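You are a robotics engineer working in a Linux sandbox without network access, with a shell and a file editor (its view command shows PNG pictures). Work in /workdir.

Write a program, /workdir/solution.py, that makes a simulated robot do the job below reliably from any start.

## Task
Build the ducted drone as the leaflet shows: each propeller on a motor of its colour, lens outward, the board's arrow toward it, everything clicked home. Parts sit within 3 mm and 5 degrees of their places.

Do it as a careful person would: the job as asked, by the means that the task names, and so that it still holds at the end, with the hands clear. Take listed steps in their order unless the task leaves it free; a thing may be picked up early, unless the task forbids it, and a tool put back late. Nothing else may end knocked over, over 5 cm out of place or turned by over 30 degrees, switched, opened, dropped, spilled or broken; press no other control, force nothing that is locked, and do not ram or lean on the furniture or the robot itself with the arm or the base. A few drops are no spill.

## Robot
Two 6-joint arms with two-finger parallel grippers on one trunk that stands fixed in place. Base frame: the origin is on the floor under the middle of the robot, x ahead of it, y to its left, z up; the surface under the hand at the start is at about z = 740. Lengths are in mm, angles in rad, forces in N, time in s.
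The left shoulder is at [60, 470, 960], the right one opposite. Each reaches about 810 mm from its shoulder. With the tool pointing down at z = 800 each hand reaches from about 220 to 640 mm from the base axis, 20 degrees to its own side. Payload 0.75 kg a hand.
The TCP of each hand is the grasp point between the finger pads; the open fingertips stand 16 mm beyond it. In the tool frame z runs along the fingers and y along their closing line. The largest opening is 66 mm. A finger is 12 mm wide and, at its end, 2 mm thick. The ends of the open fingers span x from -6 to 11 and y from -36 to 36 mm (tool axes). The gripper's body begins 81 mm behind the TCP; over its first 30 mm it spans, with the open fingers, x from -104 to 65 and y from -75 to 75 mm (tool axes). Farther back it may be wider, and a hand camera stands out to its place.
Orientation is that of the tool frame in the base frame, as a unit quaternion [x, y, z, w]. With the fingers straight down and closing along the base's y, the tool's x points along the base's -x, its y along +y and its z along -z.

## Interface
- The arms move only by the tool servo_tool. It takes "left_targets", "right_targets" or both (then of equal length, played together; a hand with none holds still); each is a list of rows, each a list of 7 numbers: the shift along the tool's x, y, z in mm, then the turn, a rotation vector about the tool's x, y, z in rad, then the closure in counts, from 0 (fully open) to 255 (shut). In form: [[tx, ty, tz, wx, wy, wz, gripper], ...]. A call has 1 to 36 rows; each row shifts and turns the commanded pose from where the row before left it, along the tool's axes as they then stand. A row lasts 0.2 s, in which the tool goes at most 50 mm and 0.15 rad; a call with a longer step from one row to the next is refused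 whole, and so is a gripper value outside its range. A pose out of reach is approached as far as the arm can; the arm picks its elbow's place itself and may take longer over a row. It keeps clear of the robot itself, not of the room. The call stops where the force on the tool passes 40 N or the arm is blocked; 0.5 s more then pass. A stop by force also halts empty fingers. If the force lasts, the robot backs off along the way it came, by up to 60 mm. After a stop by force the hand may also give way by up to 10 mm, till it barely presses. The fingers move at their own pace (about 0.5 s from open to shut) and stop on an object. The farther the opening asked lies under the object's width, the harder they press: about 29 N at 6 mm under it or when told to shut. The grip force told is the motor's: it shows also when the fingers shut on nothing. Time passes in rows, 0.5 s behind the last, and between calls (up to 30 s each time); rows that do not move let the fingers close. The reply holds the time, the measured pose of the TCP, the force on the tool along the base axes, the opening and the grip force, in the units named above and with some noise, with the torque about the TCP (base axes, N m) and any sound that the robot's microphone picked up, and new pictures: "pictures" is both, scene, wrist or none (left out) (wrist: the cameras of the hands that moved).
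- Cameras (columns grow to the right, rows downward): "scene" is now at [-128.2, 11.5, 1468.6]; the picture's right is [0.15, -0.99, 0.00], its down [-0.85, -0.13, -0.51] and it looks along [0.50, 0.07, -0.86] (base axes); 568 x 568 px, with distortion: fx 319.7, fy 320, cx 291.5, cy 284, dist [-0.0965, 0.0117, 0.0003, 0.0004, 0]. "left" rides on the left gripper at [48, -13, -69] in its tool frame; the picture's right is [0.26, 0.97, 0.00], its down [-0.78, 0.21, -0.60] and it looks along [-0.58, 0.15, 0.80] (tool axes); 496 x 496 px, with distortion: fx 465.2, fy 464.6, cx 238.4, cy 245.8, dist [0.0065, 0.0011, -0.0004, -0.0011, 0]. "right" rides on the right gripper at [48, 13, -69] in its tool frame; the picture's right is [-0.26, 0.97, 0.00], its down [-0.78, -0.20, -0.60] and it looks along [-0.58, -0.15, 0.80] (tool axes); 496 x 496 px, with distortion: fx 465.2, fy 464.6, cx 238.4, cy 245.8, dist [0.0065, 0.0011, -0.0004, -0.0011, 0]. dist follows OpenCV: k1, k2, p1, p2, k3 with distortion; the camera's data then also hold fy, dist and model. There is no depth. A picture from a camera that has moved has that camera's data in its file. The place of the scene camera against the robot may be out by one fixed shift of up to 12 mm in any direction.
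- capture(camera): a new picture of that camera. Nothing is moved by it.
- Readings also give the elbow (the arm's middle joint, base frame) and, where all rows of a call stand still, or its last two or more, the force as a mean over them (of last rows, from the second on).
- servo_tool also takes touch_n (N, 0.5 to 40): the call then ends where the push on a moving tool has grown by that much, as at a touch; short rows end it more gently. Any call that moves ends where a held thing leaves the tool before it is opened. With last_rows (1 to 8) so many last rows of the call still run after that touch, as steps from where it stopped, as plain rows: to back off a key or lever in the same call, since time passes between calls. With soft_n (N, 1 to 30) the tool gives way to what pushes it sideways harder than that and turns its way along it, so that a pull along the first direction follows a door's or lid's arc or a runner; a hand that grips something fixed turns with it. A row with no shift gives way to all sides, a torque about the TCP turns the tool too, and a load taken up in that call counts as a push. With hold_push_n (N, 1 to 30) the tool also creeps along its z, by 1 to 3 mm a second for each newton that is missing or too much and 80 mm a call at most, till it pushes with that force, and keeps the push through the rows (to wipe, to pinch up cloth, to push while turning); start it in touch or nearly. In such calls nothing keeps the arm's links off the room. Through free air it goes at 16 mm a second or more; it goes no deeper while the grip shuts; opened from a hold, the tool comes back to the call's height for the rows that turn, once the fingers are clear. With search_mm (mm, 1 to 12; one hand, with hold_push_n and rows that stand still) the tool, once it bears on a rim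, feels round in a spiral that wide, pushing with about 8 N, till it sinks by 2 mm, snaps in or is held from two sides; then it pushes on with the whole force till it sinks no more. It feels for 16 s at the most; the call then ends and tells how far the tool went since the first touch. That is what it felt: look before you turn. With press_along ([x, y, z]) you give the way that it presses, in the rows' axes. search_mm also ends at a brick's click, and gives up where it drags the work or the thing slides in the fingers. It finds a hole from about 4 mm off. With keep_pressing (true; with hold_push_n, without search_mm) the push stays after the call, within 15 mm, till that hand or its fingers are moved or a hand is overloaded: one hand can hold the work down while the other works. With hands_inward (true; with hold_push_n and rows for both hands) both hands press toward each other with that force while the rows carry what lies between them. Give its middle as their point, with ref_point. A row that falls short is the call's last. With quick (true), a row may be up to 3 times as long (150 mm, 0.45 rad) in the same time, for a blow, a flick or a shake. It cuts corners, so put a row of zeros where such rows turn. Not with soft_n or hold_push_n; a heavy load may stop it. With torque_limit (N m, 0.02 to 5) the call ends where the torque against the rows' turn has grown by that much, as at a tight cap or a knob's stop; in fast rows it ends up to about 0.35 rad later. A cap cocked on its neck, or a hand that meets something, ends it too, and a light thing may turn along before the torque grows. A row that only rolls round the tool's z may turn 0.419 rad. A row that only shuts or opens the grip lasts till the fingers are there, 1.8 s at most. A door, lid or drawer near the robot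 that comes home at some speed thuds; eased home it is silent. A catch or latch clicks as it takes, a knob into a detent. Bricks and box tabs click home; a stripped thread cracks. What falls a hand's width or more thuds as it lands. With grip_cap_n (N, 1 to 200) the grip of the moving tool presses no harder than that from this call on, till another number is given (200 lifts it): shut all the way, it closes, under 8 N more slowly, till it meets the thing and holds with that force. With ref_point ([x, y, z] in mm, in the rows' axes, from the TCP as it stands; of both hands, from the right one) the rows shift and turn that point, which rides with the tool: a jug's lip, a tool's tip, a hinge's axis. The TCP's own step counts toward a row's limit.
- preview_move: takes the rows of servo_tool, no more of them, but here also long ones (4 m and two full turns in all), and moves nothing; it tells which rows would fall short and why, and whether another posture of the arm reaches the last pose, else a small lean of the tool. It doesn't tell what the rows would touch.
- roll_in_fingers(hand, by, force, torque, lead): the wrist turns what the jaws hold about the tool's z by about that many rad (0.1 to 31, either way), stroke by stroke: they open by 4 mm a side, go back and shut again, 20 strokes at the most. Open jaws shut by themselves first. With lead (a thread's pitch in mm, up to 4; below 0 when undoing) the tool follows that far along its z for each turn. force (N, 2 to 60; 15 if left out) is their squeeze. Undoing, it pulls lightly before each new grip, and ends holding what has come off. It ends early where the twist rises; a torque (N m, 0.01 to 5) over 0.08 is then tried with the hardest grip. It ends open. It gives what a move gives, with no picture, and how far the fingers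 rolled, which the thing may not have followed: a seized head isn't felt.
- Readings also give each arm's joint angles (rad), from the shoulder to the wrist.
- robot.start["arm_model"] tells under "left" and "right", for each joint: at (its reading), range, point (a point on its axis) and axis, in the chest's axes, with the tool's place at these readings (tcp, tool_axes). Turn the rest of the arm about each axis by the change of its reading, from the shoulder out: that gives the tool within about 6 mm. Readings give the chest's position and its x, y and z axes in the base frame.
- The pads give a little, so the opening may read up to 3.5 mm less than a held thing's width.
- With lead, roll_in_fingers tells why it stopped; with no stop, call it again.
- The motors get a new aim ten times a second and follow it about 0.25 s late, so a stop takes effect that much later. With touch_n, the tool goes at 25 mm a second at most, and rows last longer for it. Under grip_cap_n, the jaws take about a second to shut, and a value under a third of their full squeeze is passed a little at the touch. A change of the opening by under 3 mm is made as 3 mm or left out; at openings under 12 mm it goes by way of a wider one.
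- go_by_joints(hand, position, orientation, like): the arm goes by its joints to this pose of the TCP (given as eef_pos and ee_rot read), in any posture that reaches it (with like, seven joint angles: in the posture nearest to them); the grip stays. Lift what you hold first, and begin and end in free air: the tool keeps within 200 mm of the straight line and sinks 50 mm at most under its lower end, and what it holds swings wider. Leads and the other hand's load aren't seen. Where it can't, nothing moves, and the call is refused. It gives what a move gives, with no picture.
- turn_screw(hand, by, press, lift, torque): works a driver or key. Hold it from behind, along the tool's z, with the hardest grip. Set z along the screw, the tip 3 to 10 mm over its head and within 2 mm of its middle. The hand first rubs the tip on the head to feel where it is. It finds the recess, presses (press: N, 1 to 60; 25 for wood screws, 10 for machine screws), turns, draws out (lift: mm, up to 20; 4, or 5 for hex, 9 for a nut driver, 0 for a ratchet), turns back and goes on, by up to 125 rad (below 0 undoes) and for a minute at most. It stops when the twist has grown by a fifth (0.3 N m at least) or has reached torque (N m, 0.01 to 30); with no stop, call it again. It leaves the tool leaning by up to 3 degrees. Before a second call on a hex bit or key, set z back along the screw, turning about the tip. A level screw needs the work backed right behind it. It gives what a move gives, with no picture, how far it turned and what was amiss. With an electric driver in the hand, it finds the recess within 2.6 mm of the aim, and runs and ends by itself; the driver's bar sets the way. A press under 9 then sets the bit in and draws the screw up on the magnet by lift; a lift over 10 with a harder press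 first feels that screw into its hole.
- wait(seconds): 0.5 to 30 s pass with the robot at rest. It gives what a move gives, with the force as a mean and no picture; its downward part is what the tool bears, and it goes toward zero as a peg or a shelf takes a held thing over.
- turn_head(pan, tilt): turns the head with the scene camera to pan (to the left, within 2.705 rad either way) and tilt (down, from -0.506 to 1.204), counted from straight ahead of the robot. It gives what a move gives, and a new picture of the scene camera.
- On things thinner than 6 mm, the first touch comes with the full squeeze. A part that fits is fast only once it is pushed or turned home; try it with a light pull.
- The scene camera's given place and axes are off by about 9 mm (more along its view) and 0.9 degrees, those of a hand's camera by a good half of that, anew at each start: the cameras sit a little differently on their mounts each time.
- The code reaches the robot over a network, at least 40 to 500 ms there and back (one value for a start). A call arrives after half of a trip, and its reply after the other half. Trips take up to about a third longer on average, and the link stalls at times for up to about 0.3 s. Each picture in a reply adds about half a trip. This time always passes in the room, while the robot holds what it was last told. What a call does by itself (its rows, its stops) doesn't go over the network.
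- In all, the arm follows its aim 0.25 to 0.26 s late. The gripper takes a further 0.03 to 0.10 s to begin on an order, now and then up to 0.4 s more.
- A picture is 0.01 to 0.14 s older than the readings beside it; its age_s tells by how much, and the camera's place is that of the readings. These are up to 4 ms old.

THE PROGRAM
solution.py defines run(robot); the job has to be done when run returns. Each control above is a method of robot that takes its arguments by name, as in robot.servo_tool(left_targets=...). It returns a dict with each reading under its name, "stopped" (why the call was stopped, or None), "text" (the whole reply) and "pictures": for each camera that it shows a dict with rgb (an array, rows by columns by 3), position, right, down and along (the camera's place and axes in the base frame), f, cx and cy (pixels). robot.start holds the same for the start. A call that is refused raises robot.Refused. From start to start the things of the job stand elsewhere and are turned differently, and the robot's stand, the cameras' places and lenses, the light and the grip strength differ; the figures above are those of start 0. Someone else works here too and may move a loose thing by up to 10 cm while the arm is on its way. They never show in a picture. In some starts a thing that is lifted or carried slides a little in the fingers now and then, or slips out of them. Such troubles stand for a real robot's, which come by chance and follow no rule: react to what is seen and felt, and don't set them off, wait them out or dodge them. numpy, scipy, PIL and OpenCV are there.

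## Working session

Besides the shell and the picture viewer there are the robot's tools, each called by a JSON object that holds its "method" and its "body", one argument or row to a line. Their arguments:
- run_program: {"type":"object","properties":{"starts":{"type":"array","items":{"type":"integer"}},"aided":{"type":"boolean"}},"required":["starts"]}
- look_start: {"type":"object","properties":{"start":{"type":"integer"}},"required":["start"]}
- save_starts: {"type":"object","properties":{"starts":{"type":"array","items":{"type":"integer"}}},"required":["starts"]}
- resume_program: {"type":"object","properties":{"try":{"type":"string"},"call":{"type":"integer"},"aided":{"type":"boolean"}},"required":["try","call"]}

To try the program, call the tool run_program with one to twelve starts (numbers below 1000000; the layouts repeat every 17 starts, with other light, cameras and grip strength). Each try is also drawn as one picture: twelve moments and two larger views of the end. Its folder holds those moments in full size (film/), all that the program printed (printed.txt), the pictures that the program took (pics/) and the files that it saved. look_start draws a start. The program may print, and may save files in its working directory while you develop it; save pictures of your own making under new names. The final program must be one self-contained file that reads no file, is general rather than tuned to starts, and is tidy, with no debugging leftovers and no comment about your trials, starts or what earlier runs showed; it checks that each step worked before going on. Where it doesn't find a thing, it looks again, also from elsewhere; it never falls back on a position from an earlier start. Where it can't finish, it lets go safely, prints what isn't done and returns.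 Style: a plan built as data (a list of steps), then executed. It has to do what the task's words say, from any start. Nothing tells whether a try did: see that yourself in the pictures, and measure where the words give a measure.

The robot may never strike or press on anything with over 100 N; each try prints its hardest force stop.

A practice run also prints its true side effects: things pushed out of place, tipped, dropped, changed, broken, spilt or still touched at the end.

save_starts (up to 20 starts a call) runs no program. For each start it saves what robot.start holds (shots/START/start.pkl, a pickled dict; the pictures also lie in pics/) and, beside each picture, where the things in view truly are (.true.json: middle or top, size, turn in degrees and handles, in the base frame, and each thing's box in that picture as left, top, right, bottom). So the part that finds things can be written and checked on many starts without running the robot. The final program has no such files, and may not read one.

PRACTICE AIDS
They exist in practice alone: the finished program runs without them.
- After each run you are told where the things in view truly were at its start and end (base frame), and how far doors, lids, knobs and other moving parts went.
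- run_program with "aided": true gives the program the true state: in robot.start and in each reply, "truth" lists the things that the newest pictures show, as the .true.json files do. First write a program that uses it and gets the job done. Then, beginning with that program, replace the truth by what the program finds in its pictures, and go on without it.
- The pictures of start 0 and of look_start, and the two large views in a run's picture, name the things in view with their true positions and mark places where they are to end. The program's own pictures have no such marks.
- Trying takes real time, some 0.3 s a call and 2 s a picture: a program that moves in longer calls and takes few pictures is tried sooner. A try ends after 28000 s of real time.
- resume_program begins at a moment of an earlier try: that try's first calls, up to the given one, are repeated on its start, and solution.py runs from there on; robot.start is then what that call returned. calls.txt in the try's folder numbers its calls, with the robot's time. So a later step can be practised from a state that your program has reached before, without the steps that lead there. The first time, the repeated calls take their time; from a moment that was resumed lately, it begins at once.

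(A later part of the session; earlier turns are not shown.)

{"method": "run_program", "body": {
  "starts": [17,18,20,24,26,27,28,29,31,32]
}}

```text
start 17: the program ran to its end; ended at 899 s after 335 calls; force stops 0; side effects: none; picture: runs/016_start17/film.png
truly, at the start (base frame, mm): ducted drone chassis middle [485.0, 48.0, 753.0], turned -91.0 degrees; flight board middle [445.0, -141.0, 756.0], turned -90.0 degrees; duct middle [401.0, 405.0, 757.0], turned -107.0 degrees; small green propeller middle [330.0, -151.0, 758.0], turned -90.0 degrees; duct middle [514.0, 371.0, 757.0], turned -107.0 degrees; small pink propeller middle [378.0, -151.0, 758.0], turned -90.0 degrees; duct middle [367.0, 293.0, 757.0], turned -107.0 degrees; small pink propeller middle [330.0, -255.0, 758.0], turned -90.0 degrees; duct middle [480.0, 258.0, 757.0], turned -107.0 degrees; small green propeller middle [378.0, -255.0, 758.0], turned -90.0 degrees; nose camera middle [442.0, -207.0, 758.0], turned -90.0 degrees; tail antenna middle [295.0, -133.0, 753.0], turned 77.0 degrees; canopy middle [519.0, -172.0, 758.0], turned 88.0 degrees; clip-in battery middle [552.0, -239.0, 757.0], turned -164.0 degrees; small parts tray middle [442.0, -203.0, 749.0], turned -90.0 degrees; duct tray middle [441.0, 332.0, 745.0], turned -107.0 degrees
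truly, at the end (base frame, mm): ducted drone chassis middle [311.0, 20.0, 753.0], turned -92.0 degrees; duct middle [267.0, 86.0, 759.0], turned -35.0 degrees; small green propeller middle [356.0, -46.0, 764.0], turned -121.0 degrees; duct middle [262.0, -42.0, 759.0], turned -23.0 degrees; small pink propeller middle [262.0, -42.0, 764.0], turned -123.0 degrees; duct middle [361.0, 82.0, 759.0], turned -51.0 degrees; small pink propeller middle [361.0, 82.0, 764.0], turned -138.0 degrees; duct middle [356.0, -46.0, 759.0], turned 160.0 degrees; small green propeller middle [267.0, 86.0, 764.0], turned -107.0 degrees; nose camera middle [251.0, 22.0, 760.0], turned -93.0 degrees; tail antenna middle [367.0, 18.0, 775.0], turned 117.0 degrees; canopy middle [311.0, 20.0, 760.0], turned 88.0 degrees; clip-in battery middle [311.0, 20.0, 778.0], turned 88.0 degrees; duct tray middle [441.0, 332.0, 745.0], turned -107.0 degrees; small parts tray middle [441.0, -203.0, 749.0], turned -90.0 degrees
44 Setback on the way to fit the nose camera: the nose camera is not where it was
49 Setback on the way to fit the nose camera: the nose camera is not where it was
The drone is built.

start 18: the program ran to its end; ended at 1494 s after 478 calls; force stops 0; side effects: none; picture: runs/016_start18/film.png
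truly, at the start (base frame, mm): ducted drone chassis middle [432.0, 104.0, 753.0], turned -92.0 degrees; flight board middle [416.0, -102.0, 756.0], turned -98.0 degrees; duct middle [335.0, 424.0, 757.0], turned -92.0 degrees; small green propeller middle [300.0, -95.0, 758.0], turned -98.0 degrees; duct middle [445.0, 413.0, 757.0], turned 167.0 degrees; small pink propeller middle [347.0, -102.0, 758.0], turned -98.0 degrees; duct middle [335.0, 286.0, 757.0], turned 173.0 degrees; small pink propeller middle [285.0, -198.0, 758.0], turned -98.0 degrees; duct middle [448.0, 302.0, 757.0], turned -92.0 degrees; small green propeller middle [333.0, -205.0, 758.0], turned -98.0 degrees; nose camera middle [410.0, -188.0, 758.0], turned 128.0 degrees; tail antenna middle [388.0, -32.0, 748.0], turned 101.0 degrees; canopy middle [481.0, -162.0, 758.0], turned -6.0 degrees; clip-in battery middle [499.0, -243.0, 757.0], turned 88.0 degrees; small parts tray middle [403.0, -162.0, 749.0], turned -98.0 degrees; duct tray middle [391.0, 363.0, 745.0], turned -92.0 degrees
truly, at the end (base frame, mm): ducted drone chassis middle [316.0, 95.0, 753.0], turned -49.0 degrees; duct middle [238.0, 112.0, 759.0], turned -65.0 degrees; small green propeller middle [393.0, 78.0, 764.0], turned -47.0 degrees; duct middle [323.0, 16.0, 759.0], turned 114.0 degrees; small pink propeller middle [323.0, 16.0, 764.0], turned -124.0 degrees; duct middle [393.0, 78.0, 759.0], turned 134.0 degrees; small pink propeller middle [309.0, 174.0, 765.0], turned -116.0 degrees; duct middle [309.0, 174.0, 759.0], turned -138.0 degrees; small green propeller middle [238.0, 112.0, 764.0], turned 132.0 degrees; nose camera middle [270.0, 55.0, 760.0], turned -49.0 degrees; tail antenna middle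 [358.0, 132.0, 775.0], turned 0.0 degrees; canopy middle [316.0, 95.0, 760.0], turned -49.0 degrees; clip-in battery middle [316.0, 96.0, 778.0], turned -49.0 degrees; duct tray middle [392.0, 362.0, 745.0], turned -92.0 degrees; small parts tray middle [404.0, -162.0, 749.0], turned -98.0 degrees
342 Setback on the way to fit the battery: the right arm was stopped: stopped in row 12 (right hand): the held thing left the tool; the commanded pose is now the measured one
393 Setback on the way to fit the battery: the battery did not click
406 Setback on the way to fit the battery: the battery did not click
420 Setback on the way to fit the battery: the battery did not click
434 Setback on the way to fit the battery: the battery did not click
449 Setback on the way to fit the battery: the battery did not click
463 Setback on the way to fit the battery: the battery did not click
477 Setback on the way to fit the battery: the battery did not click
Not done: fit the battery

start 20: the program ran to its end; ended at 1006 s after 354 calls; force stops 0; side effects: none; picture: runs/016_start20/film.png
truly, at the start (base frame, mm): ducted drone chassis middle [553.0, 49.0, 753.0], turned 21.0 degrees; flight board middle [485.0, -157.0, 756.0], turned -79.0 degrees; duct middle [436.0, 411.0, 757.0], turned -95.0 degrees; small green propeller middle [373.0, -187.0, 758.0], turned -79.0 degrees; duct middle [553.0, 400.0, 757.0], turned -95.0 degrees; small pink propeller middle [420.0, -179.0, 758.0], turned -79.0 degrees; duct middle [438.0, 286.0, 757.0], turned -100.0 degrees; small pink propeller middle [392.0, -290.0, 758.0], turned -79.0 degrees; duct middle [542.0, 282.0, 757.0], turned -95.0 degrees; small green propeller middle [439.0, -281.0, 758.0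], turned -79.0 degrees; nose camera middle [527.0, -118.0, 758.0], turned 107.0 degrees; tail antenna middle [469.0, -111.0, 754.0], turned 51.0 degrees; canopy middle [566.0, -155.0, 758.0], turned -79.0 degrees; clip-in battery middle [612.0, -266.0, 757.0], turned -125.0 degrees; duct tray middle [489.0, 347.0, 745.0], turned -95.0 degrees; small parts tray middle [493.0, -218.0, 749.0], turned -79.0 degrees
truly, at the end (base frame, mm): ducted drone chassis middle [372.0, -2.0, 753.0], turned 6.0 degrees; duct middle [313.0, -55.0, 759.0], turned -163.0 degrees; small green propeller middle [431.0, 51.0, 764.0], turned -130.0 degrees; duct middle [440.0, -43.0, 759.0], turned 89.0 degrees; small pink propeller middle [440.0, -43.0, 764.0], turned -132.0 degrees; duct middle [304.0, 38.0, 759.0], turned -110.0 degrees; small pink propeller middle [304.0, 38.0, 764.0], turned -161.0 degrees; duct middle [431.0, 51.0, 759.0], turned 164.0 degrees; small green propeller middle [313.0, -55.0, 764.0], turned -129.0 degrees; nose camera middle [378.0, -63.0, 760.0], turned 6.0 degrees; tail antenna middle [367.0, 53.0, 775.0], turned -134.0 degrees; canopy middle [372.0, -2.0, 760.0], turned 6.0 degrees; clip-in battery middle [372.0, -2.0, 778.0], turned 6.0 degrees; duct tray middle [489.0, 347.0, 745.0], turned -95.0 degrees; small parts tray middle [493.0, -218.0, 749.0], turned -79.0 degrees
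The drone is built.

start 24: the program ran to its end; ended at 1085 s after 372 calls; force stops 0; side effects: none; picture: runs/016_start24/film.png
truly, at the start (base frame, mm): ducted drone chassis middle [537.0, 36.0, 753.0], turned 180.0 degrees; flight board middle [496.0, -164.0, 756.0], turned -95.0 degrees; duct middle [428.0, 390.0, 757.0], turned 172.0 degrees; small green propeller middle [380.0, -164.0, 758.0], turned -95.0 degrees; duct middle [548.0, 373.0, 757.0], turned -100.0 degrees; small pink propeller middle [427.0, -168.0, 758.0], turned -95.0 degrees; duct middle [445.0, 255.0, 757.0], turned -92.0 degrees; small pink propeller middle [370.0, -268.0, 758.0], turned -95.0 degrees; duct middle [563.0, 251.0, 757.0], turned -92.0 degrees; small green propeller middle [418.0, -272.0, 758.0], turned -95.0 degrees; nose camera middle [486.0, -230.0, 758.0], turned -95.0 degrees; tail antenna middle [482.0, -92.0, 748.0], turned -81.0 degrees; canopy middle [574.0, -150.0, 758.0], turned 90.0 degrees; clip-in battery middle [671.0, -134.0, 752.0], turned -15.0 degrees; small parts tray middle [487.0, -226.0, 749.0], turned -95.0 degrees; duct tray middle [505.0, 312.0, 745.0], turned -92.0 degrees
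truly, at the end (base frame, mm): ducted drone chassis middle [383.0, 10.0, 753.0], turned 179.0 degrees; duct middle [318.0, -35.0, 759.0], turned 101.0 degrees; small green propeller middle [318.0, -35.0, 764.0], turned -120.0 degrees; duct middle [320.0, 59.0, 759.0], turned -153.0 degrees; small pink propeller middle [320.0, 59.0, 764.0], turned -122.0 degrees; duct middle [446.0, -38.0, 759.0], turned 87.0 degrees; small pink propeller middle [446.0, -38.0, 764.0], turned -137.0 degrees; duct middle [448.0, 56.0, 759.0], turned 165.0 degrees; small green propeller middle [448.0, 56.0, 764.0], turned 44.0 degrees; nose camera middle [384.0, 71.0, 760.0], turned 179.0 degrees; tail antenna middle [382.0, -46.0, 775.0], turned -80.0 degrees; canopy middle [383.0, 10.0, 760.0], turned 179.0 degrees; clip-in battery middle [383.0, 10.0, 779.0], turned -1.0 degrees; duct tray middle [504.0, 312.0, 745.0], turned -91.0 degrees; small parts tray middle [486.0, -227.0, 749.0], turned -95.0 degrees
49 Setback on the way to fit the nose camera: the nose camera is not where it was
The drone is built.

start 26: the program ran to its end; ended at 1062 s after 426 calls; force stops 0; side effects: none; picture: runs/016_start26/film.png
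truly, at the start (base frame, mm): ducted drone chassis middle [502.0, 79.0, 753.0], turned -88.0 degrees; flight board middle [441.0, -151.0, 756.0], turned -78.0 degrees; duct middle [394.0, 421.0, 757.0], turned -101.0 degrees; small green propeller middle [330.0, -184.0, 758.0], turned -78.0 degrees; duct middle [509.0, 398.0, 757.0], turned -101.0 degrees; small pink propeller middle [377.0, -174.0, 758.0], turned -78.0 degrees; duct middle [371.0, 305.0, 757.0], turned -101.0 degrees; small pink propeller middle [351.0, -286.0, 758.0], turned -78.0 degrees; duct middle [487.0, 282.0, 757.0], turned -101.0 degrees; small green propeller middle [398.0, -276.0, 758.0], turned -78.0 degrees; nose camera middle [501.0, -230.0, 758.0], turned 27.0 degrees; tail antenna middle [523.0, -281.0, 753.0], turned 1.0 degrees; canopy middle [500.0, -132.0, 758.0], turned 12.0 degrees; clip-in battery middle [612.0, -80.0, 752.0], turned -17.0 degrees; duct tray middle [440.0, 351.0, 745.0], turned -101.0 degrees; small parts tray middle [450.0, -212.0, 749.0], turned -78.0 degrees
truly, at the end (base frame, mm): ducted drone chassis middle [364.0, 57.0, 753.0], turned -97.0 degrees; flight board middle [364.0, 57.0, 750.0], turned -96.0 degrees; duct middle [394.0, 421.0, 757.0], turned -101.0 degrees; small green propeller middle [330.0, -184.0, 758.0], turned -78.0 degrees; duct middle [509.0, 398.0, 757.0], turned -101.0 degrees; small pink propeller middle [377.0, -174.0, 758.0], turned -78.0 degrees; duct middle [371.0, 305.0, 757.0], turned -101.0 degrees; small pink propeller middle [351.0, -286.0, 758.0], turned -78.0 degrees; duct middle [487.0, 282.0, 757.0], turned -101.0 degrees; small green propeller middle [398.0, -276.0, 758.0], turned -78.0 degrees; nose camera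 middle [450.0, -220.0, 758.0], turned -60.0 degrees; tail antenna middle [523.0, -279.0, 753.0], turned 90.0 degrees; canopy middle [500.0, -132.0, 758.0], turned 12.0 degrees; clip-in battery middle [612.0, -80.0, 752.0], turned -17.0 degrees; duct tray middle [440.0, 351.0, 745.0], turned -101.0 degrees; small parts tray middle [450.0, -212.0, 749.0], turned -78.0 degrees
43 Setback on the way to fit the nose camera: the nose camera is not where it was
106 Setback on the way to fit the nose camera: the nose camera does not go into its seat
151 Setback on the way to fit the nose camera: the nose camera does not go into its seat
198 Setback on the way to fit the nose camera: the nose camera does not go into its seat
267 Setback on the way to fit the nose camera: the nose camera does not go into its seat
318 Setback on the way to fit the nose camera: the nose camera does not go into its seat
361 Setback on the way to fit the nose camera: the nose camera does not go into its seat
420 Setback on the way to fit the nose camera: the nose camera does not go into its seat
Not done: fit the nose camera; fit the canopy; fit the antenna; fit pink propeller 1; fit green propeller 1; fit green propeller 2; fit pink propeller 2; fit duct 1; fit duct 2; fit duct 3; fit duct 4; fit the battery

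start 27: the program ran to its end; ended at 911 s after 346 calls; force stops 0; side effects: none; picture: runs/016_start27/film.png
truly, at the start (base frame, mm): ducted drone chassis middle [467.0, 12.0, 753.0], turned -94.0 degrees; flight board middle [404.0, -200.0, 756.0], turned -90.0 degrees; duct middle [338.0, 374.0, 757.0], turned 6.0 degrees; small green propeller middle [288.0, -210.0, 758.0], turned -90.0 degrees; duct middle [460.0, 361.0, 757.0], turned -90.0 degrees; small pink propeller middle [336.0, -210.0, 758.0], turned -90.0 degrees; duct middle [342.0, 264.0, 757.0], turned 176.0 degrees; small pink propeller middle [288.0, -314.0, 758.0], turned -90.0 degrees; duct middle [461.0, 243.0, 757.0], turned -90.0 degrees; small green propeller middle [336.0, -314.0, 758.0], turned -90.0 degrees; nose camera middle [431.0, -345.0, 758.0], turned -105.0 degrees; tail antenna middle [309.0, -148.0, 752.0], turned -4.0 degrees; canopy middle [484.0, -214.0, 758.0], turned -90.0 degrees; clip-in battery middle [590.0, -172.0, 752.0], turned 32.0 degrees; small parts tray middle [400.0, -262.0, 749.0], turned -90.0 degrees; duct tray middle [401.0, 302.0, 745.0], turned -90.0 degrees
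truly, at the end (base frame, mm): ducted drone chassis middle [317.0, -5.0, 753.0], turned -80.0 degrees; duct middle [374.0, -60.0, 759.0], turned -121.0 degrees; small green propeller middle [374.0, -60.0, 764.0], turned -124.0 degrees; duct middle [282.0, -76.0, 759.0], turned 113.0 degrees; small pink propeller middle [282.0, -76.0, 764.0], turned -127.0 degrees; duct middle [352.0, 66.0, 759.0], turned 106.0 degrees; small pink propeller middle [352.0, 66.0, 764.0], turned 53.0 degrees; duct middle [259.0, 50.0, 759.0], turned 14.0 degrees; small green propeller middle [259.0, 50.0, 764.0], turned -124.0 degrees; nose camera middle [257.0, -16.0, 760.0], turned -80.0 degrees; tail antenna middle [372.0, 5.0, 775.0], turned -110.0 degrees; canopy middle [317.0, -5.0, 760.0], turned -80.0 degrees; clip-in battery middle [317.0, -5.0, 778.0], turned 100.0 degrees; duct tray middle [401.0, 302.0, 745.0], turned -90.0 degrees; small parts tray middle [401.0, -263.0, 749.0], turned -90.0 degrees
312 Setback on the way to fit the battery: the right arm was stopped: stopped in row 5 (right hand): the held thing left the tool; the commanded pose is now the measured one
The drone is built.

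start 28: the program ran to its end; ended at 990 s after 366 calls; force stops 0; side effects: none; picture: runs/016_start28/film.png
truly, at the start (base frame, mm): ducted drone chassis middle [568.0, 27.0, 753.0], turned -82.0 degrees; flight board middle [500.0, -213.0, 756.0], turned -92.0 degrees; duct middle [435.0, 375.0, 757.0], turned -96.0 degrees; small green propeller middle [384.0, -219.0, 758.0], turned -92.0 degrees; duct middle [548.0, 382.0, 757.0], turned 7.0 degrees; small pink propeller middle [432.0, -220.0, 758.0], turned -92.0 degrees; duct middle [423.0, 258.0, 757.0], turned -96.0 degrees; small pink propeller middle [381.0, -323.0, 758.0], turned -92.0 degrees; duct middle [541.0, 246.0, 757.0], turned -96.0 degrees; small green propeller middle [429.0, -324.0, 758.0], turned -92.0 degrees; nose camera middle [495.0, -300.0, 758.0], turned 126.0 degrees; tail antenna middle [429.0, -139.0, 748.0], turned -83.0 degrees; canopy middle [599.0, -210.0, 758.0], turned 91.0 degrees; clip-in battery middle [588.0, -303.0, 757.0], turned -19.0 degrees; small parts tray middle [494.0, -274.0, 749.0], turned -92.0 degrees
truly, at the end (base frame, mm): ducted drone chassis middle [361.0, -3.0, 753.0], turned -79.0 degrees; duct middle [420.0, -57.0, 759.0], turned 139.0 degrees; small green propeller middle [420.0, -57.0, 764.0], turned -123.0 degrees; duct middle [395.0, 68.0, 759.0], turned -101.0 degrees; small pink propeller middle [327.0, -75.0, 764.0], turned -125.0 degrees; duct middle [303.0, 50.0, 759.0], turned -119.0 degrees; small pink propeller middle [395.0, 68.0, 764.0], turned -126.0 degrees; duct middle [327.0, -75.0, 759.0], turned 172.0 degrees; small green propeller middle [303.0, 50.0, 764.0], turned -109.0 degrees; nose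 camera middle [301.0, -15.0, 760.0], turned -79.0 degrees; tail antenna middle [416.0, 7.0, 775.0], turned -27.0 degrees; canopy middle [361.0, -4.0, 760.0], turned 101.0 degrees; clip-in battery middle [361.0, -4.0, 778.0], turned -79.0 degrees; duct tray middle [488.0, 310.0, 745.0], turned -96.0 degrees; small parts tray middle [494.0, -275.0, 749.0], turned -91.0 degrees
The drone is built.

start 29: the program ran to its end; ended at 937 s after 363 calls; force stops 0; side effects: none; picture: runs/016_start29/film.png
truly, at the start (base frame, mm): ducted drone chassis middle [499.0, -38.0, 753.0], turned 180.0 degrees; flight board middle [454.0, -250.0, 756.0], turned -90.0 degrees; duct middle [367.0, 283.0, 757.0], turned -75.0 degrees; small green propeller middle [338.0, -260.0, 758.0], turned -90.0 degrees; duct middle [482.0, 313.0, 757.0], turned -75.0 degrees; small pink propeller middle [386.0, -260.0, 758.0], turned -90.0 degrees; duct middle [398.0, 169.0, 757.0], turned -75.0 degrees; small pink propeller middle [338.0, -364.0, 758.0], turned -90.0 degrees; duct middle [512.0, 199.0, 757.0], turned -75.0 degrees; small green propeller middle [386.0, -364.0, 758.0], turned -90.0 degrees; nose camera middle [502.0, -310.0, 758.0], turned -69.0 degrees; tail antenna middle [512.0, -437.0, 748.0], turned -97.0 degrees; canopy middle [537.0, -245.0, 758.0], turned 77.0 degrees; clip-in battery middle [660.0, -268.0, 752.0], turned -15.0 degrees; small parts tray middle [450.0, -312.0, 749.0], turned -90.0 degrees; duct tray middle [440.0, 241.0, 745.0], turned -75.0 degrees
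truly, at the end (base frame, mm): ducted drone chassis middle [361.0, -15.0, 753.0], turned 177.0 degrees; duct middle [294.0, -59.0, 759.0], turned 145.0 degrees; small green propeller middle [294.0, -59.0, 764.0], turned -122.0 degrees; duct middle [299.0, 35.0, 759.0], turned -51.0 degrees; small pink propeller middle [299.0, 35.0, 764.0], turned -124.0 degrees; duct middle [422.0, -65.0, 759.0], turned 120.0 degrees; small pink propeller middle [422.0, -65.0, 764.0], turned -138.0 degrees; duct middle [427.0, 29.0, 759.0], turned 177.0 degrees; small green propeller middle [427.0, 29.0, 764.0], turned -122.0 degrees; nose camera middle [363.0, 46.0, 760.0], turned 178.0 degrees; tail antenna middle [358.0, -71.0, 775.0], turned -17.0 degrees; canopy middle [360.0, -15.0, 760.0], turned 177.0 degrees; clip-in battery middle [360.0, -15.0, 778.0], turned -3.0 degrees; small parts tray middle [449.0, -312.0, 749.0], turned -90.0 degrees; duct tray middle [440.0, 241.0, 745.0], turned -75.0 degrees
318 Setback on the way to fit duct 4: the duct 4 is not in its seat
The drone is built.

start 31: the program ran to its end; ended at 1613 s after 694 calls; force stops 0; side effects: none; picture: runs/016_start31/film.png
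truly, at the start (base frame, mm): ducted drone chassis middle [481.0, -10.0, 753.0], turned -99.0 degrees; flight board middle [454.0, -200.0, 756.0], turned -90.0 degrees; duct middle [387.0, 328.0, 757.0], turned -87.0 degrees; small green propeller middle [338.0, -210.0, 758.0], turned -90.0 degrees; duct middle [505.0, 333.0, 757.0], turned -87.0 degrees; small pink propeller middle [386.0, -210.0, 758.0], turned -90.0 degrees; duct middle [372.0, 209.0, 757.0], turned -117.0 degrees; small pink propeller middle [338.0, -314.0, 758.0], turned -90.0 degrees; duct middle [510.0, 216.0, 757.0], turned -87.0 degrees; small green propeller middle [386.0, -314.0, 758.0], turned -90.0 degrees; nose camera middle [282.0, -271.0, 753.0], turned -144.0 degrees; tail antenna middle [474.0, -387.0, 748.0], turned -111.0 degrees; canopy middle [541.0, -290.0, 758.0], turned -37.0 degrees; clip-in battery middle [711.0, -300.0, 752.0], turned 111.0 degrees; small parts tray middle [450.0, -262.0, 749.0], turned -90.0 degrees; duct tray middle [448.0, 272.0, 745.0], turned -87.0 degrees
truly, at the end (base frame, mm): ducted drone chassis middle [389.0, 51.0, 753.0], turned -73.0 degrees; duct middle [452.0, 3.0, 759.0], turned 157.0 degrees; small green propeller middle [452.0, 3.0, 764.0], turned -132.0 degrees; duct middle [363.0, -25.0, 759.0], turned 171.0 degrees; small pink propeller middle [415.0, 125.0, 764.0], turned -134.0 degrees; duct middle [415.0, 125.0, 759.0], turned -175.0 degrees; small pink propeller middle [363.0, -25.0, 764.0], turned -134.0 degrees; duct middle [325.0, 97.0, 759.0], turned 22.0 degrees; small green propeller middle [325.0, 97.0, 764.0], turned -102.0 degrees; nose camera middle [331.0, 32.0, 760.0], turned -73.0 degrees; tail antenna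 middle [442.0, 67.0, 775.0], turned 101.0 degrees; canopy middle [389.0, 50.0, 760.0], turned -73.0 degrees; clip-in battery middle [500.0, -261.0, 757.0], turned 60.0 degrees; duct tray middle [451.0, 293.0, 745.0], turned -90.0 degrees; small parts tray middle [449.0, -262.0, 749.0], turned -90.0 degrees
386 Setback on the way to fit the battery: the battery does not go into its seat
440 Setback on the way to fit the battery: the battery does not go into its seat
496 Setback on the way to fit the battery: the battery does not go into its seat
554 Setback on the way to fit the battery: the battery does not go into its seat
594 Setback on the way to fit the battery: the battery does not go into its seat
641 Setback on the way to fit the battery: the battery does not go into its seat
682 Setback on the way to fit the battery: the battery does not go into its seat
687 Setback on the way to fit the battery: the left arm was stopped: left hand out of reach, approached as far as the arm can
Not done: fit the battery

start 32: the program ran to its end; ended at 419 s after 123 calls; force stops 0; side effects: none; picture: runs/016_start32/film.png
truly, at the start (base frame, mm): ducted drone chassis middle [516.0, 13.0, 753.0], turned 163.0 degrees; flight board middle [445.0, -198.0, 756.0], turned -88.0 degrees; duct middle [392.0, 411.0, 757.0], turned -94.0 degrees; small green propeller middle [330.0, -213.0, 758.0], turned -88.0 degrees; duct middle [509.0, 403.0, 757.0], turned -94.0 degrees; small pink propeller middle [378.0, -211.0, 758.0], turned -88.0 degrees; duct middle [384.0, 293.0, 757.0], turned -94.0 degrees; small pink propeller middle [334.0, -317.0, 758.0], turned -88.0 degrees; duct middle [501.0, 285.0, 757.0], turned -94.0 degrees; small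 green propeller middle [382.0, -315.0, 758.0], turned -88.0 degrees; nose camera middle [444.0, -264.0, 758.0], turned -88.0 degrees; tail antenna middle [454.0, -302.0, 753.0], turned 11.0 degrees; canopy middle [651.0, -228.0, 753.0], turned -167.0 degrees; clip-in battery middle [528.0, -263.0, 757.0], turned 129.0 degrees; small parts tray middle [444.0, -260.0, 749.0], turned -88.0 degrees; duct tray middle [446.0, 348.0, 745.0], turned -94.0 degrees
truly, at the end (base frame, mm): ducted drone chassis middle [365.0, 6.0, 753.0], turned 162.0 degrees; flight board middle [365.0, 7.0, 750.0], turned 162.0 degrees; duct middle [392.0, 411.0, 757.0], turned -94.0 degrees; small green propeller middle [330.0, -213.0, 758.0], turned -88.0 degrees; duct middle [509.0, 403.0, 757.0], turned -94.0 degrees; small pink propeller middle [378.0, -211.0, 758.0], turned -88.0 degrees; duct middle [384.0, 293.0, 757.0], turned -94.0 degrees; small pink propeller middle [334.0, -317.0, 758.0], turned -88.0 degrees; duct middle [501.0, 285.0, 757.0], turned -94.0 degrees; small green propeller middle [382.0, -315.0, 758.0], turned -88.0 degrees; nose camera middle [383.0, 64.0, 760.0], turned 163.0 degrees; tail antenna middle [454.0, -304.0, 753.0], turned -79.0 degrees; canopy middle [635.0, -139.0, 753.0], turned -168.0 degrees; clip-in battery middle [528.0, -263.0, 757.0], turned 129.0 degrees; duct tray middle [446.0, 348.0, 745.0], turned -94.0 degrees; small parts tray middle [444.0, -260.0, 749.0], turned -88.0 degrees
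73 Setback on the way to fit the canopy: no hand can take the canopy
78 Setback on the way to fit the canopy: the canopy is not where it was
97 Setback on the way to fit the canopy: no hand can take the canopy
102 Setback on the way to fit the canopy: no hand can take the canopy
107 Setback on the way to fit the canopy: no hand can take the canopy
112 Setback on the way to fit the canopy: no hand can take the canopy
117 Setback on the way to fit the canopy: no hand can take the canopy
122 Setback on the way to fit the canopy: no hand can take the canopy
Not done: fit the canopy; fit the antenna; fit pink propeller 1; fit green propeller 1; fit green propeller 2; fit pink propeller 2; fit duct 1; fit duct 2; fit duct 3; fit duct 4; fit the battery
```

```bash
cd /workdir && ls && wc -l src/* && cat src/h_job.py
```

```text
an2.py
blade.py
blade2.py
blade3.py
body.py
body2.py
body3.py
build.py
calls.py
cam.py
dev.py
devtail.py
e1.py
ed.py
idlib.py
kin.py
lay.py
m_drop.py
m_full.py
m_probe.py
m_steps.py
m_survey.py
mk.sh
models.py
mont.py
nv.sh
obs.py
off.py
old
pfit.py
pics
plan_test.py
pv.py
replay.py
rp.py
runs
s2.py
shares.py
shots
solution.py
src
start0
t1.py
t10.py
t11.py
t12.py
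t13.py
t14.py
t2.py
t3.py
t4.py
t5.py
t6.py
t7.py
t8.py
t9.py
v
vis.py
   107 src/a_geometry.py
   177 src/b_shapes.py
   232 src/c_pictures.py
   101 src/c_s_kinds.py
   365 src/d_robot.py
   258 src/e_world.py
   245 src/f_choosing.py
   298 src/g_skills.py
   166 src/h_job.py
  1949 total
# ====================================================================== the job
class Builder(Hands):
    """The steps of the job. Each can be begun again after a setback."""

    def survey(self):
        world = self.world
        for arm in world.arms:
            world.track(arm, arm.fingers, ())
            arm.jump(self.home(arm))
        self.overview()
        world.measure_edge()
        for thing in sorted(world.things.values(), key=lambda thing: -thing.kind.radius * (thing.kind.blob > 40 or thing is world.chassis)):
            if thing.guess is None:
                tray = world.trays[thing.kind is DUCT]
                if thing is not world.chassis and tray.guess is not None and thing not in world.trays:
                    thing.last = tray.middle
                self.found_from_overview(thing)
        world.orient_tray()
        self.locate(world.chassis)

    def place_chassis(self):
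        chassis = self.world.chassis
        self.locate(chassis)
        transfer, gain, blockers, swept = self.chooser.workplace()
        if gain > 15:
            for thing in blockers:
                self.carry(thing, self.chooser.clearing(thing, swept))
            self.slide(transfer)
        chassis.last = chassis.middle

    def seats(self, seat):
        return self.world.chassis.pose @ np.array([seat.pose @ flat(degrees=turn) for turn in seat.turns])

    def fetch(self, thing, seat):
        """Get a part into a hand, after moving it or a neighbour to a better place if need be."""
        taking = self.chooser.taking(thing, self.seats(seat))
        note('taking', thing.name, taking.cost, taking.arm and taking.arm.side)  # dev
        if taking.cost > 60:
            first, move = self.chooser.preparation(thing, self.seats(seat))
            note('  prepare', first.name, move.cost, move.arm and describe(move.target))  # dev
            if move.cost < taking.cost:
                self.carry(first, move)
                taking = self.chooser.taking(thing, self.seats(seat))
        if taking.arm is None:
            self.see(self.view(thing.middle, 150), thing)
            raise Setback(f'no hand can take the {thing.name}')
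        self.pick(taking.arm, thing, taking.grasp)

    def nearest(self, thing, seat):
        """The seat, turned the way that the part lies."""
        now = heading((inv(self.world.chassis.pose) @ thing.pose)[:3, 0])
        turn = now if len(seat.turns) > 2 else min(seat.turns, key=lambda turn: abs((turn - now + 180) % 360 - 180))
        return seat._replace(pose=seat.pose @ flat(degrees=turn))

    def lies_in(self, thing, seat, height):
        """Whether a part lies in its seat, at most so high over its place."""
        off = self.misfit(thing, self.nearest(thing, seat))
        return thing.holder is None and length(off[3:5]) < 3 and off[5] < height and length(off[:3]) < np.radians(1.5 + 1.2 * height)

    def fit(self, name, seat):
        world = self.world
        thing, chassis = world.things[name], world.chassis
        for arm in world.arms:
            if world.held(arm) not in (None, thing):
                self.set_aside(arm)
        if chassis.guess is None or length((chassis.middle - chassis.last)[:2]) > 25:
            self.place_chassis()
        self.locate(thing)
        lies_in = self.lies_in(thing, seat, 6)
        if thing.clicks is None or not lies_in:
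            thing.clicks = world.clicks
        if not lies_in:
            if thing.holder is None:
                self.fetch(thing, seat)
            if thing.holder.grasp not in thing.kind.grasps:
                self.hand_over(thing, self.seats(seat))
            arm = thing.holder
            target = self.chooser.placing(thing, self.seats(seat)).target
            if target is None:
                self.set_aside(arm)
                raise Setback(f'the hand cannot take the {name} to its seat as it holds it')
            self.insert(arm, thing, seat._replace(pose=inv(chassis.pose) @ target))
            if world.clicks == thing.clicks:
                self.press(arm, thing.middle, (11, 17, 23) if seat.clicks and thing.kind is not DUCT else (7,))
            self.let_go(arm)
        if seat.clicks and world.clicks == thing.clicks:
            self.push_home(thing)
        self.check(thing, seat)
        if seat.clicks and world.clicks == thing.clicks:
            raise Setback(f'the {name} did not click')
        world.mount(thing, self.nearest(thing, seat).pose)

    def check(self, thing, seat):
        """See that a part is in its seat, in the picture taken on letting go or else in a better one."""
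        world, height = self.world, 3.5 if seat.clicks else 2
        for arm in world.arms:
            if (arm.sees(thing.middle, 40) and world.track(arm, world.chassis) and world.track(arm, thing)
                    and self.lies_in(thing, seat, height)):
                note('  checked', self.misfit(thing, self.nearest(thing, seat)) * DEG)  # dev
                return
        world.allow_move(thing, 1, 1)
        self.see(self.view(thing.middle, 150), world.chassis, thing)
        note('  checked again', self.misfit(thing, self.nearest(thing, seat)) * DEG)  # dev
        if not self.lies_in(thing, seat, height):
            raise Setback(f'the {thing.name} is not in its seat')

    def recover(self):
        """After a setback: find out what the hands still hold, and lift them clear."""
        for arm in self.world.arms:
            arm.look()
            thing = self.world.held(arm)
            if thing and not arm.grasp.fits(arm.gap):
                thing.lose()
                thing = arm.grasp = None
            if thing and thing.clicks is not None and self.world.clicks > thing.clicks:
                self.let_go(arm)
            if thing is None and arm.closure == 255:
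                arm.relax()
                arm.set_gap(min(arm.gap + 12, 66))
            arm.move(*self.above(arm, arm.tip, TABLE + 70) or [arm.tip], speed=8, still=1, look=True)

    def clear_hands(self):
        """Put down what the hands still hold and take them away from the work."""
        for arm in self.world.arms:
            if self.world.held(arm):
                self.set_aside(arm)
            self.park(arm)

    def attempt(self, title, action, arguments):
        """Carry out a step, beginning it again after each setback. True if it is done."""
        note('STEP', title, 'time %.0f' % (CALLS[-1][2]['time'] if CALLS else 0))  # dev
        for number in range(ATTEMPTS):
            try:
                if number:
                    self.recover()
                action(self, *arguments)
                return True
            except Exception as trouble:
                note('SETBACK', trouble, '' if isinstance(trouble, Setback) else traceback.format_exc())  # dev
                print(len(CALLS), end=' ')  # dev
                print(f'Setback on the way to {title}: {trouble}')
        return False


ATTEMPTS = 8
PLAN = [('look over the table', Builder.survey, ()),
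        ('slide the chassis within easy reach', Builder.place_chassis, ()),
        ('fit the flight board', Builder.fit, ('flight board', Seat(flat(z=DECK), 11, (0,), False))),
        ('fit the nose camera', Builder.fit, ('nose camera', Seat(flat(NOSE, z=DECK), 5.2, (0,), True))),
        ('fit the canopy', Builder.fit, ('canopy', Seat(flat(z=DECK), 11, ENDS, True))),
        ('fit the antenna', Builder.fit, ('antenna', Seat(flat(TAIL, z=DECK), 9, ROUND, True)))]
PLAN += [(f'fit {name}', Builder.fit, (name, Seat(flat(*motor, BELL_TOP), 7, ROUND, True)))
         for name, motor in zip(('pink propeller 1', 'green propeller 1', 'green propeller 2', 'pink propeller 2'), MOTORS)]
PLAN += [(f'fit duct {n}', Builder.fit, (f'duct {n}', Seat(flat(*motor, DECK), 20, ROUND, True))) for n, motor in enumerate(MOTORS, 1)]
PLAN += [('fit the battery', Builder.fit, ('battery', Seat(flat(z=POCKET), 7.2, ENDS, True)))]




def run(robot):
    builder, steps = Builder(robot), list(PLAN)
    OPT['b'] = builder  # dev
    while steps and builder.attempt(*steps[0]):
        steps.pop(0)
    builder.attempt('clear the hands', Builder.clear_hands, ())
    print('Not done: ' + '; '.join(title for title, _, _ in steps) if steps else 'The drone is built.')
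```

```bash
cd /workdir && cat src/g_skills.py
```

```text
# ====================================================================== skills
Seat = namedtuple('Seat', 'pose entry turns clicks')


class Hands:
    """What the two hands can do: look, take, hand over, put down and press in."""

    def __init__(self, robot):
        self.world = World(robot)
        self.chooser = Chooser(self.world)

    def other(self, arm):
        return self.world.left if arm is self.world.right else self.world.right

    # ---- getting about
    @staticmethod
    def home(arm):
        return pointing_down((290, np.copysign(500, arm.shoulder[1]), 990), 0, 0)

    @staticmethod
    def above(arm, tip, height):
        """The pose straight over this one, as near to a height as the arm can take it; none if it is that high."""
        for rise in np.arange(height - tip[2, 3], 5, -10):
            if arm.allows(arm.solve(raised(tip, rise))):
                return [raised(tip, rise)]
        return []

    def park(self, arm):
        if length((arm.tip - self.home(arm))[:3, 3]) > 60:
            arm.move(*self.above(arm, arm.tip, TABLE + 130), self.home(arm))

    def travel(self, arm, goal, alone=True):
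        """Go to a pose over everything on the way, and take a picture there. A load is carried low and slowly."""
        if alone:
            self.park(self.other(arm))
        if arm.astray:
            note('ASTRAY', arm.side)  # dev
            arm.move(*self.above(arm, arm.tip, TABLE + 90) or [arm.tip], speed=15)
            arm.jump(arm.tip)
        start, load, way = arm.tip, self.world.held(arm), []
        if (np.abs(twist(goal @ inv(start), start[:3, 3])) > (0.2, 0.2, 0.2, 20, 20, 500)).any():
            height = self.chooser.clear_height(load, start, goal) if load else TABLE + 115
            way = self.above(arm, start, height) + self.above(arm, goal, height)
        arm.move(*way, goal, speed=28 if load else 40, still=1, look=True)

    # ---- looking
    def overview(self, pan=0.0):
        for arm in self.world.arms:
            self.park(arm)
        self.world.head.look(pan, 0.95)

    def view(self, point, distance=190):
        """Turn the camera of the nearer empty hand on a point, and check what is known against its picture."""
        world = self.world
        for arm in sorted(world.empty_arms(), key=lambda arm: length(point - arm.shoulder)):
            tip = self.chooser.viewpoint(arm, point, distance)
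            if tip is not None:
                arm.ask_gap(66)
                self.travel(arm, tip)
                world.track(arm, arm.fingers, ())
                for thing in world.known():
                    if thing.holder is None and arm.sees(thing.middle, -thing.kind.radius):
                        world.track(arm, thing, ())
                return arm
        return None

    def found_by(self, eye, thing, near):
        return eye is not None and self.world.search(eye, thing, self.world.spots(eye, thing, near)[:3])

    def found_from_overview(self, thing):
        """Find a big thing in the scene picture, or a small one by a hand's camera where its colour shows there."""
        world = self.world
        if thing.kind.radius > 40 < thing.kind.blob or thing is world.chassis:
            if self.found_by(world.head, thing, thing.last):
                return True
        for spot in world.spots(world.head, thing, thing.last):
            if any(arm.sees(spot, 90) and self.found_by(arm, thing, spot) for arm in world.arms):
                return True
            if self.found_by(self.view(spot), thing, spot):
                return True
        return False

    def locate(self, thing):
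        """Find a thing whose place is not known: in the newest pictures, from the head, then all over the table."""
        if thing.guess is not None or any(arm.picture.fresh and self.found_by(arm, thing, thing.last) for arm in self.world.arms):
            return
        for pan in 0.0, np.copysign(0.5, thing.last[1]):
            self.overview(pan)
            if self.found_from_overview(thing):
                return
        points = [np.array([x, y, TABLE]) for x in (300, 460, 620) for y in range(-480, 481, 160)]
        for point in [thing.last] + sorted(points, key=lambda point: length(point - thing.last))[:10]:
            if self.found_by(self.view(point, 230), thing, point):
                return
        raise Setback(f'the {thing.name} is nowhere to be seen')

    def see(self, arm, *things):
        """Refine the poses of things from the arm's newest picture; a loose one that does not show is lost."""
        for thing in things:
            if self.world.track(arm, thing) is False:
                if thing.holder is None:
                    thing.lose()
                raise Setback(f'the {thing.name} is not where it was')

    def align(self, arm, goal, point, slack, things, rounds=3):
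        """Correct and look till the hand is at goal(), which follows what is seen."""
        for _ in range(rounds):
            if np.abs(twist(goal() @ inv(arm.tip), point()) / np.diag(slack) ** 0.5).max() < 1:
                return
            arm.trim(goal, point(), slack)
            arm.look()
            self.see(arm, *things)
            note('  align', twist(goal() @ inv(arm.tip), point()) * DEG)  # dev

    # ---- taking and putting down
    def grip(self, arm, thing, grasp):
        """Bring the open fingers round a thing, from above or, if the other hand holds it, head on, and shut them."""
        def tip(distance=0.0):
            goal = thing.pose @ grasp.tip
            return goal @ flat(z=-distance) if thing.holder else raised(goal, distance)

        def check():
            self.see(arm, thing)
            if thing.kind is not CHASSIS and self.world.tell_turn(arm, thing):
                raise Setback(f'the {thing.name} lies another way round')

        thing.tried.append(grasp)
        arm.ask_gap(66)
        self.travel(arm, tip(65), alone=thing.holder is None)
        self.world.track(arm, arm.fingers, ())
        check()
        arm.move(tip(28), speed=15, still=1, look=True)
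        check()
        arm.ask_gap(grasp.gap)
        arm.trim(lambda: tip(28), tip(28)[:3, 3], spread(3, (2, 2, 5)))
        arm.move(tip(2), speed=7, still=1, look=True)
        self.see(arm, thing)
        self.align(arm, tip, lambda: tip()[:3, 3], spread(2.5, 1.5), [thing], 2)
        arm.set_gap(0, look=grasp.skew > 0)
        note('grip', thing.name, 'gap', arm.gap, 'off', twist(inv(tip()) @ arm.tip, np.zeros(3)) * DEG)  # dev
        if not grasp.fits(arm.gap):
            raise Setback(f'the fingers did not close on the {thing.name} as they should')
        if grasp.skew:
            self.world.allow_move(thing, grasp.skew / 2, 3)
            self.world.track(arm, thing)

    @staticmethod
    def own(arm, thing, grasp):
        """From now on the thing goes with this hand, whose fingers have centred it."""
        aside = (inv(arm.tip) @ thing.pose @ grasp.tip)[1, 3]
        thing.put(arm.tip @ flat(y=-aside) @ inv(arm.tip) @ thing.pose, spread((2, 2, 3), (1, 0.5, 1)), arm)
        arm.grasp = grasp

    def pick(self, arm, thing, grasp):
        self.grip(arm, thing, grasp)
        self.own(arm, thing, grasp)
        arm.move(raised(arm.tip, 14), speed=5)
        arm.move(raised(arm.tip, 30), speed=15, still=1, look=True)
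        self.see(arm, thing)

    def let_go(self, arm, gap=None):
        """Stop pressing, open the fingers a little and rise."""
        thing = self.world.held(arm)
        arm.relax()
        if thing:
            thing.put(thing.pose, spread(2, 2))
        gap, arm.grasp = gap or release_gap(arm.grasp), None
        arm.set_gap(gap)
        arm.move(*self.above(arm, arm.tip, arm.tip[2, 3] + 30) or [arm.tip], speed=10, still=1, look=True)

    def put_down(self, arm, thing, target):
        self.travel(arm, raised(target, 25) @ inv(thing.local))
        self.world.track(arm, thing)
        arm.move(raised(target, -2) @ inv(thing.local), speed=5, trust=0, still=1)
        self.let_go(arm)
        self.see(arm, thing)

    def carry(self, thing, transfer):
        if transfer.arm is None:
            raise Setback(f'no hand can move the {thing.name}')
        self.pick(transfer.arm, thing, transfer.grasp)
        self.put_down(transfer.arm, thing, transfer.target)

    def set_aside(self, arm):
        """Put down what a hand holds, wherever there is room."""
        thing = self.world.held(arm)
        target = self.chooser.placing(thing, *self.chooser.rest_places(thing)).target
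        if target is None:
            raise Setback(f'there is no place to put the {thing.name} down')
        self.put_down(arm, thing, target)

    def hand_over(self, thing, seats):
        """Pass a part to the other hand, which takes it by one of its proper grasps."""
        giver, taker = thing.holder, self.other(thing.holder)
        cost, _, grasp, meeting = self.chooser.meeting(thing, giver, taker, seats)
        if grasp is None:
            self.set_aside(giver)
            raise Setback(f'the hands cannot pass the {thing.name} on')
        note('meeting', cost, describe(meeting))  # dev
        self.travel(giver, meeting @ inv(thing.local))
        self.see(giver, thing)
        self.grip(taker, thing, grasp)
        gap, giver.grasp = release_gap(giver.grasp) + 6, None
        self.own(taker, thing, grasp)
        giver.set_gap(gap)
        giver.move(giver.tip @ flat(z=-50), speed=10)
        self.park(giver)
        taker.look()
        self.see(taker, thing)

    def slide(self, transfer):
        """Take the chassis by a motor and slide it over the table."""
        arm, grasp, chassis = transfer.arm, transfer.grasp, self.world.chassis
        self.grip(arm, chassis, grasp)
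        start, goal = raised(arm.tip, 3), transfer.target @ grasp.tip
        try:
            arm.move(start, raised(goal, start[2, 3] - goal[2, 3]), speed=14, still=1)
        finally:
            end = arm.tip @ inv(grasp.tip)
            chassis.put(flat(*end[:2, 3], TABLE, heading(end[:3, 0])), spread((0.1, 0.1, 8), (5, 5, 0.3)))
        self.let_go(arm, grasp.gap)
        self.see(arm, chassis)

    # ---- fitting
    def misfit(self, thing, seat):
        """How a part is turned and shifted from a seat of the chassis, in the seat's axes."""
        return twist(inv(self.world.chassis.pose @ seat.pose) @ thing.pose, np.zeros(3))

    def insert(self, arm, thing, seat):
        """Lower a held part into its seat, as far as it goes under a light push."""
        world, chassis = self.world, self.world.chassis

        def tip(height):
            return chassis.pose @ raised(seat.pose, height) @ inv(thing.local)

        def poised():
            height = np.clip(self.misfit(thing, seat)[5] - seat.entry, 1.5, 8)
            return arm.tip_at(arm.swung(arm.solve(tip(seat.entry)), height))

        def look(height):
            if height < seat.entry:
                world.allow_move(chassis, 0.3, 0.5)
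                arm.allow_flex()
            self.see(arm, thing, chassis)
            note('  went to', float(height), self.misfit(thing, seat) * DEG, arm.force)  # dev
            return self.misfit(thing, seat)

        self.travel(arm, tip(seat.entry + 28))
        look(seat.entry + 28)
        for _ in range(5):
            arm.move(poised(), speed=7, still=1, look=True)
            look(seat.entry + 8)
            self.align(arm, poised, lambda: thing.pose[:3, 3], spread(1.2, (0.65, 0.65, 1.2)), [thing, chassis])
            drop = self.misfit(thing, seat)[5] - seat.entry + 3
            arm.follow([arm.swung(arm.q, -drop * share) for share in (0.3, 0.6, 0.8, 1)], trust=0, still=1, look=True)
            off = look(seat.entry - 3)
            for _ in range(3):
                if off[5] > seat.entry - 2 and length(off[3:5]) > 2.2:
                    break
                arm.move(tip(-1 if off[5] < seat.entry - 2 else off[5] - 5), speed=3, trust=0, still=1, look=True)
                before, off = off, look(0)
                depth = seat.entry - off[5]
                entered = depth > 1.5 and length(off[3:5]) < min(0.7 * depth, 3)
                if world.clicks > thing.clicks or (entered and (off[5] < 2.5 or before[5] - off[5] < 1)):
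                    return
            arm.move(raised(arm.tip, seat.entry + 9 - off[5]), speed=5)
        raise Setback(f'the {thing.name} does not go into its seat')

    def press(self, arm, point, forces):
        """Press harder and harder till a click is heard."""
        clicks = arm.clicks
        for force in forces:
            if arm.clicks == clicks and length(arm.force) < 33 and not arm.stopped:
                arm.press(point, force, still=1)
                note('  pressed', force, arm.tip[:3, 3], arm.force, arm.gap)  # dev

    def push_home(self, thing):
        """Press a part that lies in its seat with the empty fingers."""
        _, arm, push, _ = self.chooser.transfer(thing, thing.kind.pushes, [thing.pose])
        if arm is None:
            raise Setback(f'no hand can press on the {thing.name}')

        def tip(height):
            return raised(thing.pose @ push.tip, height)

        arm.ask_gap(66)
        self.travel(arm, tip(45))
        self.see(arm, self.world.chassis, thing)
        arm.ask_gap(push.gap)
        arm.move(tip(16), speed=8, still=1)
        arm.trim(lambda: tip(16), tip(16)[:3, 3], spread(2.5, (1.3, 1.3, 5)))
        arm.move(tip(-2), speed=4, trust=0, still=1)
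        self.press(arm, arm.tip[:3, 3], (11, 17, 23, 29))
        self.let_go(arm, np.clip(push.gap, 20, 58))
        self.world.allow_move(thing, 0.5, 1)
        self.world.allow_move(self.world.chassis, 0.5, 1)
```

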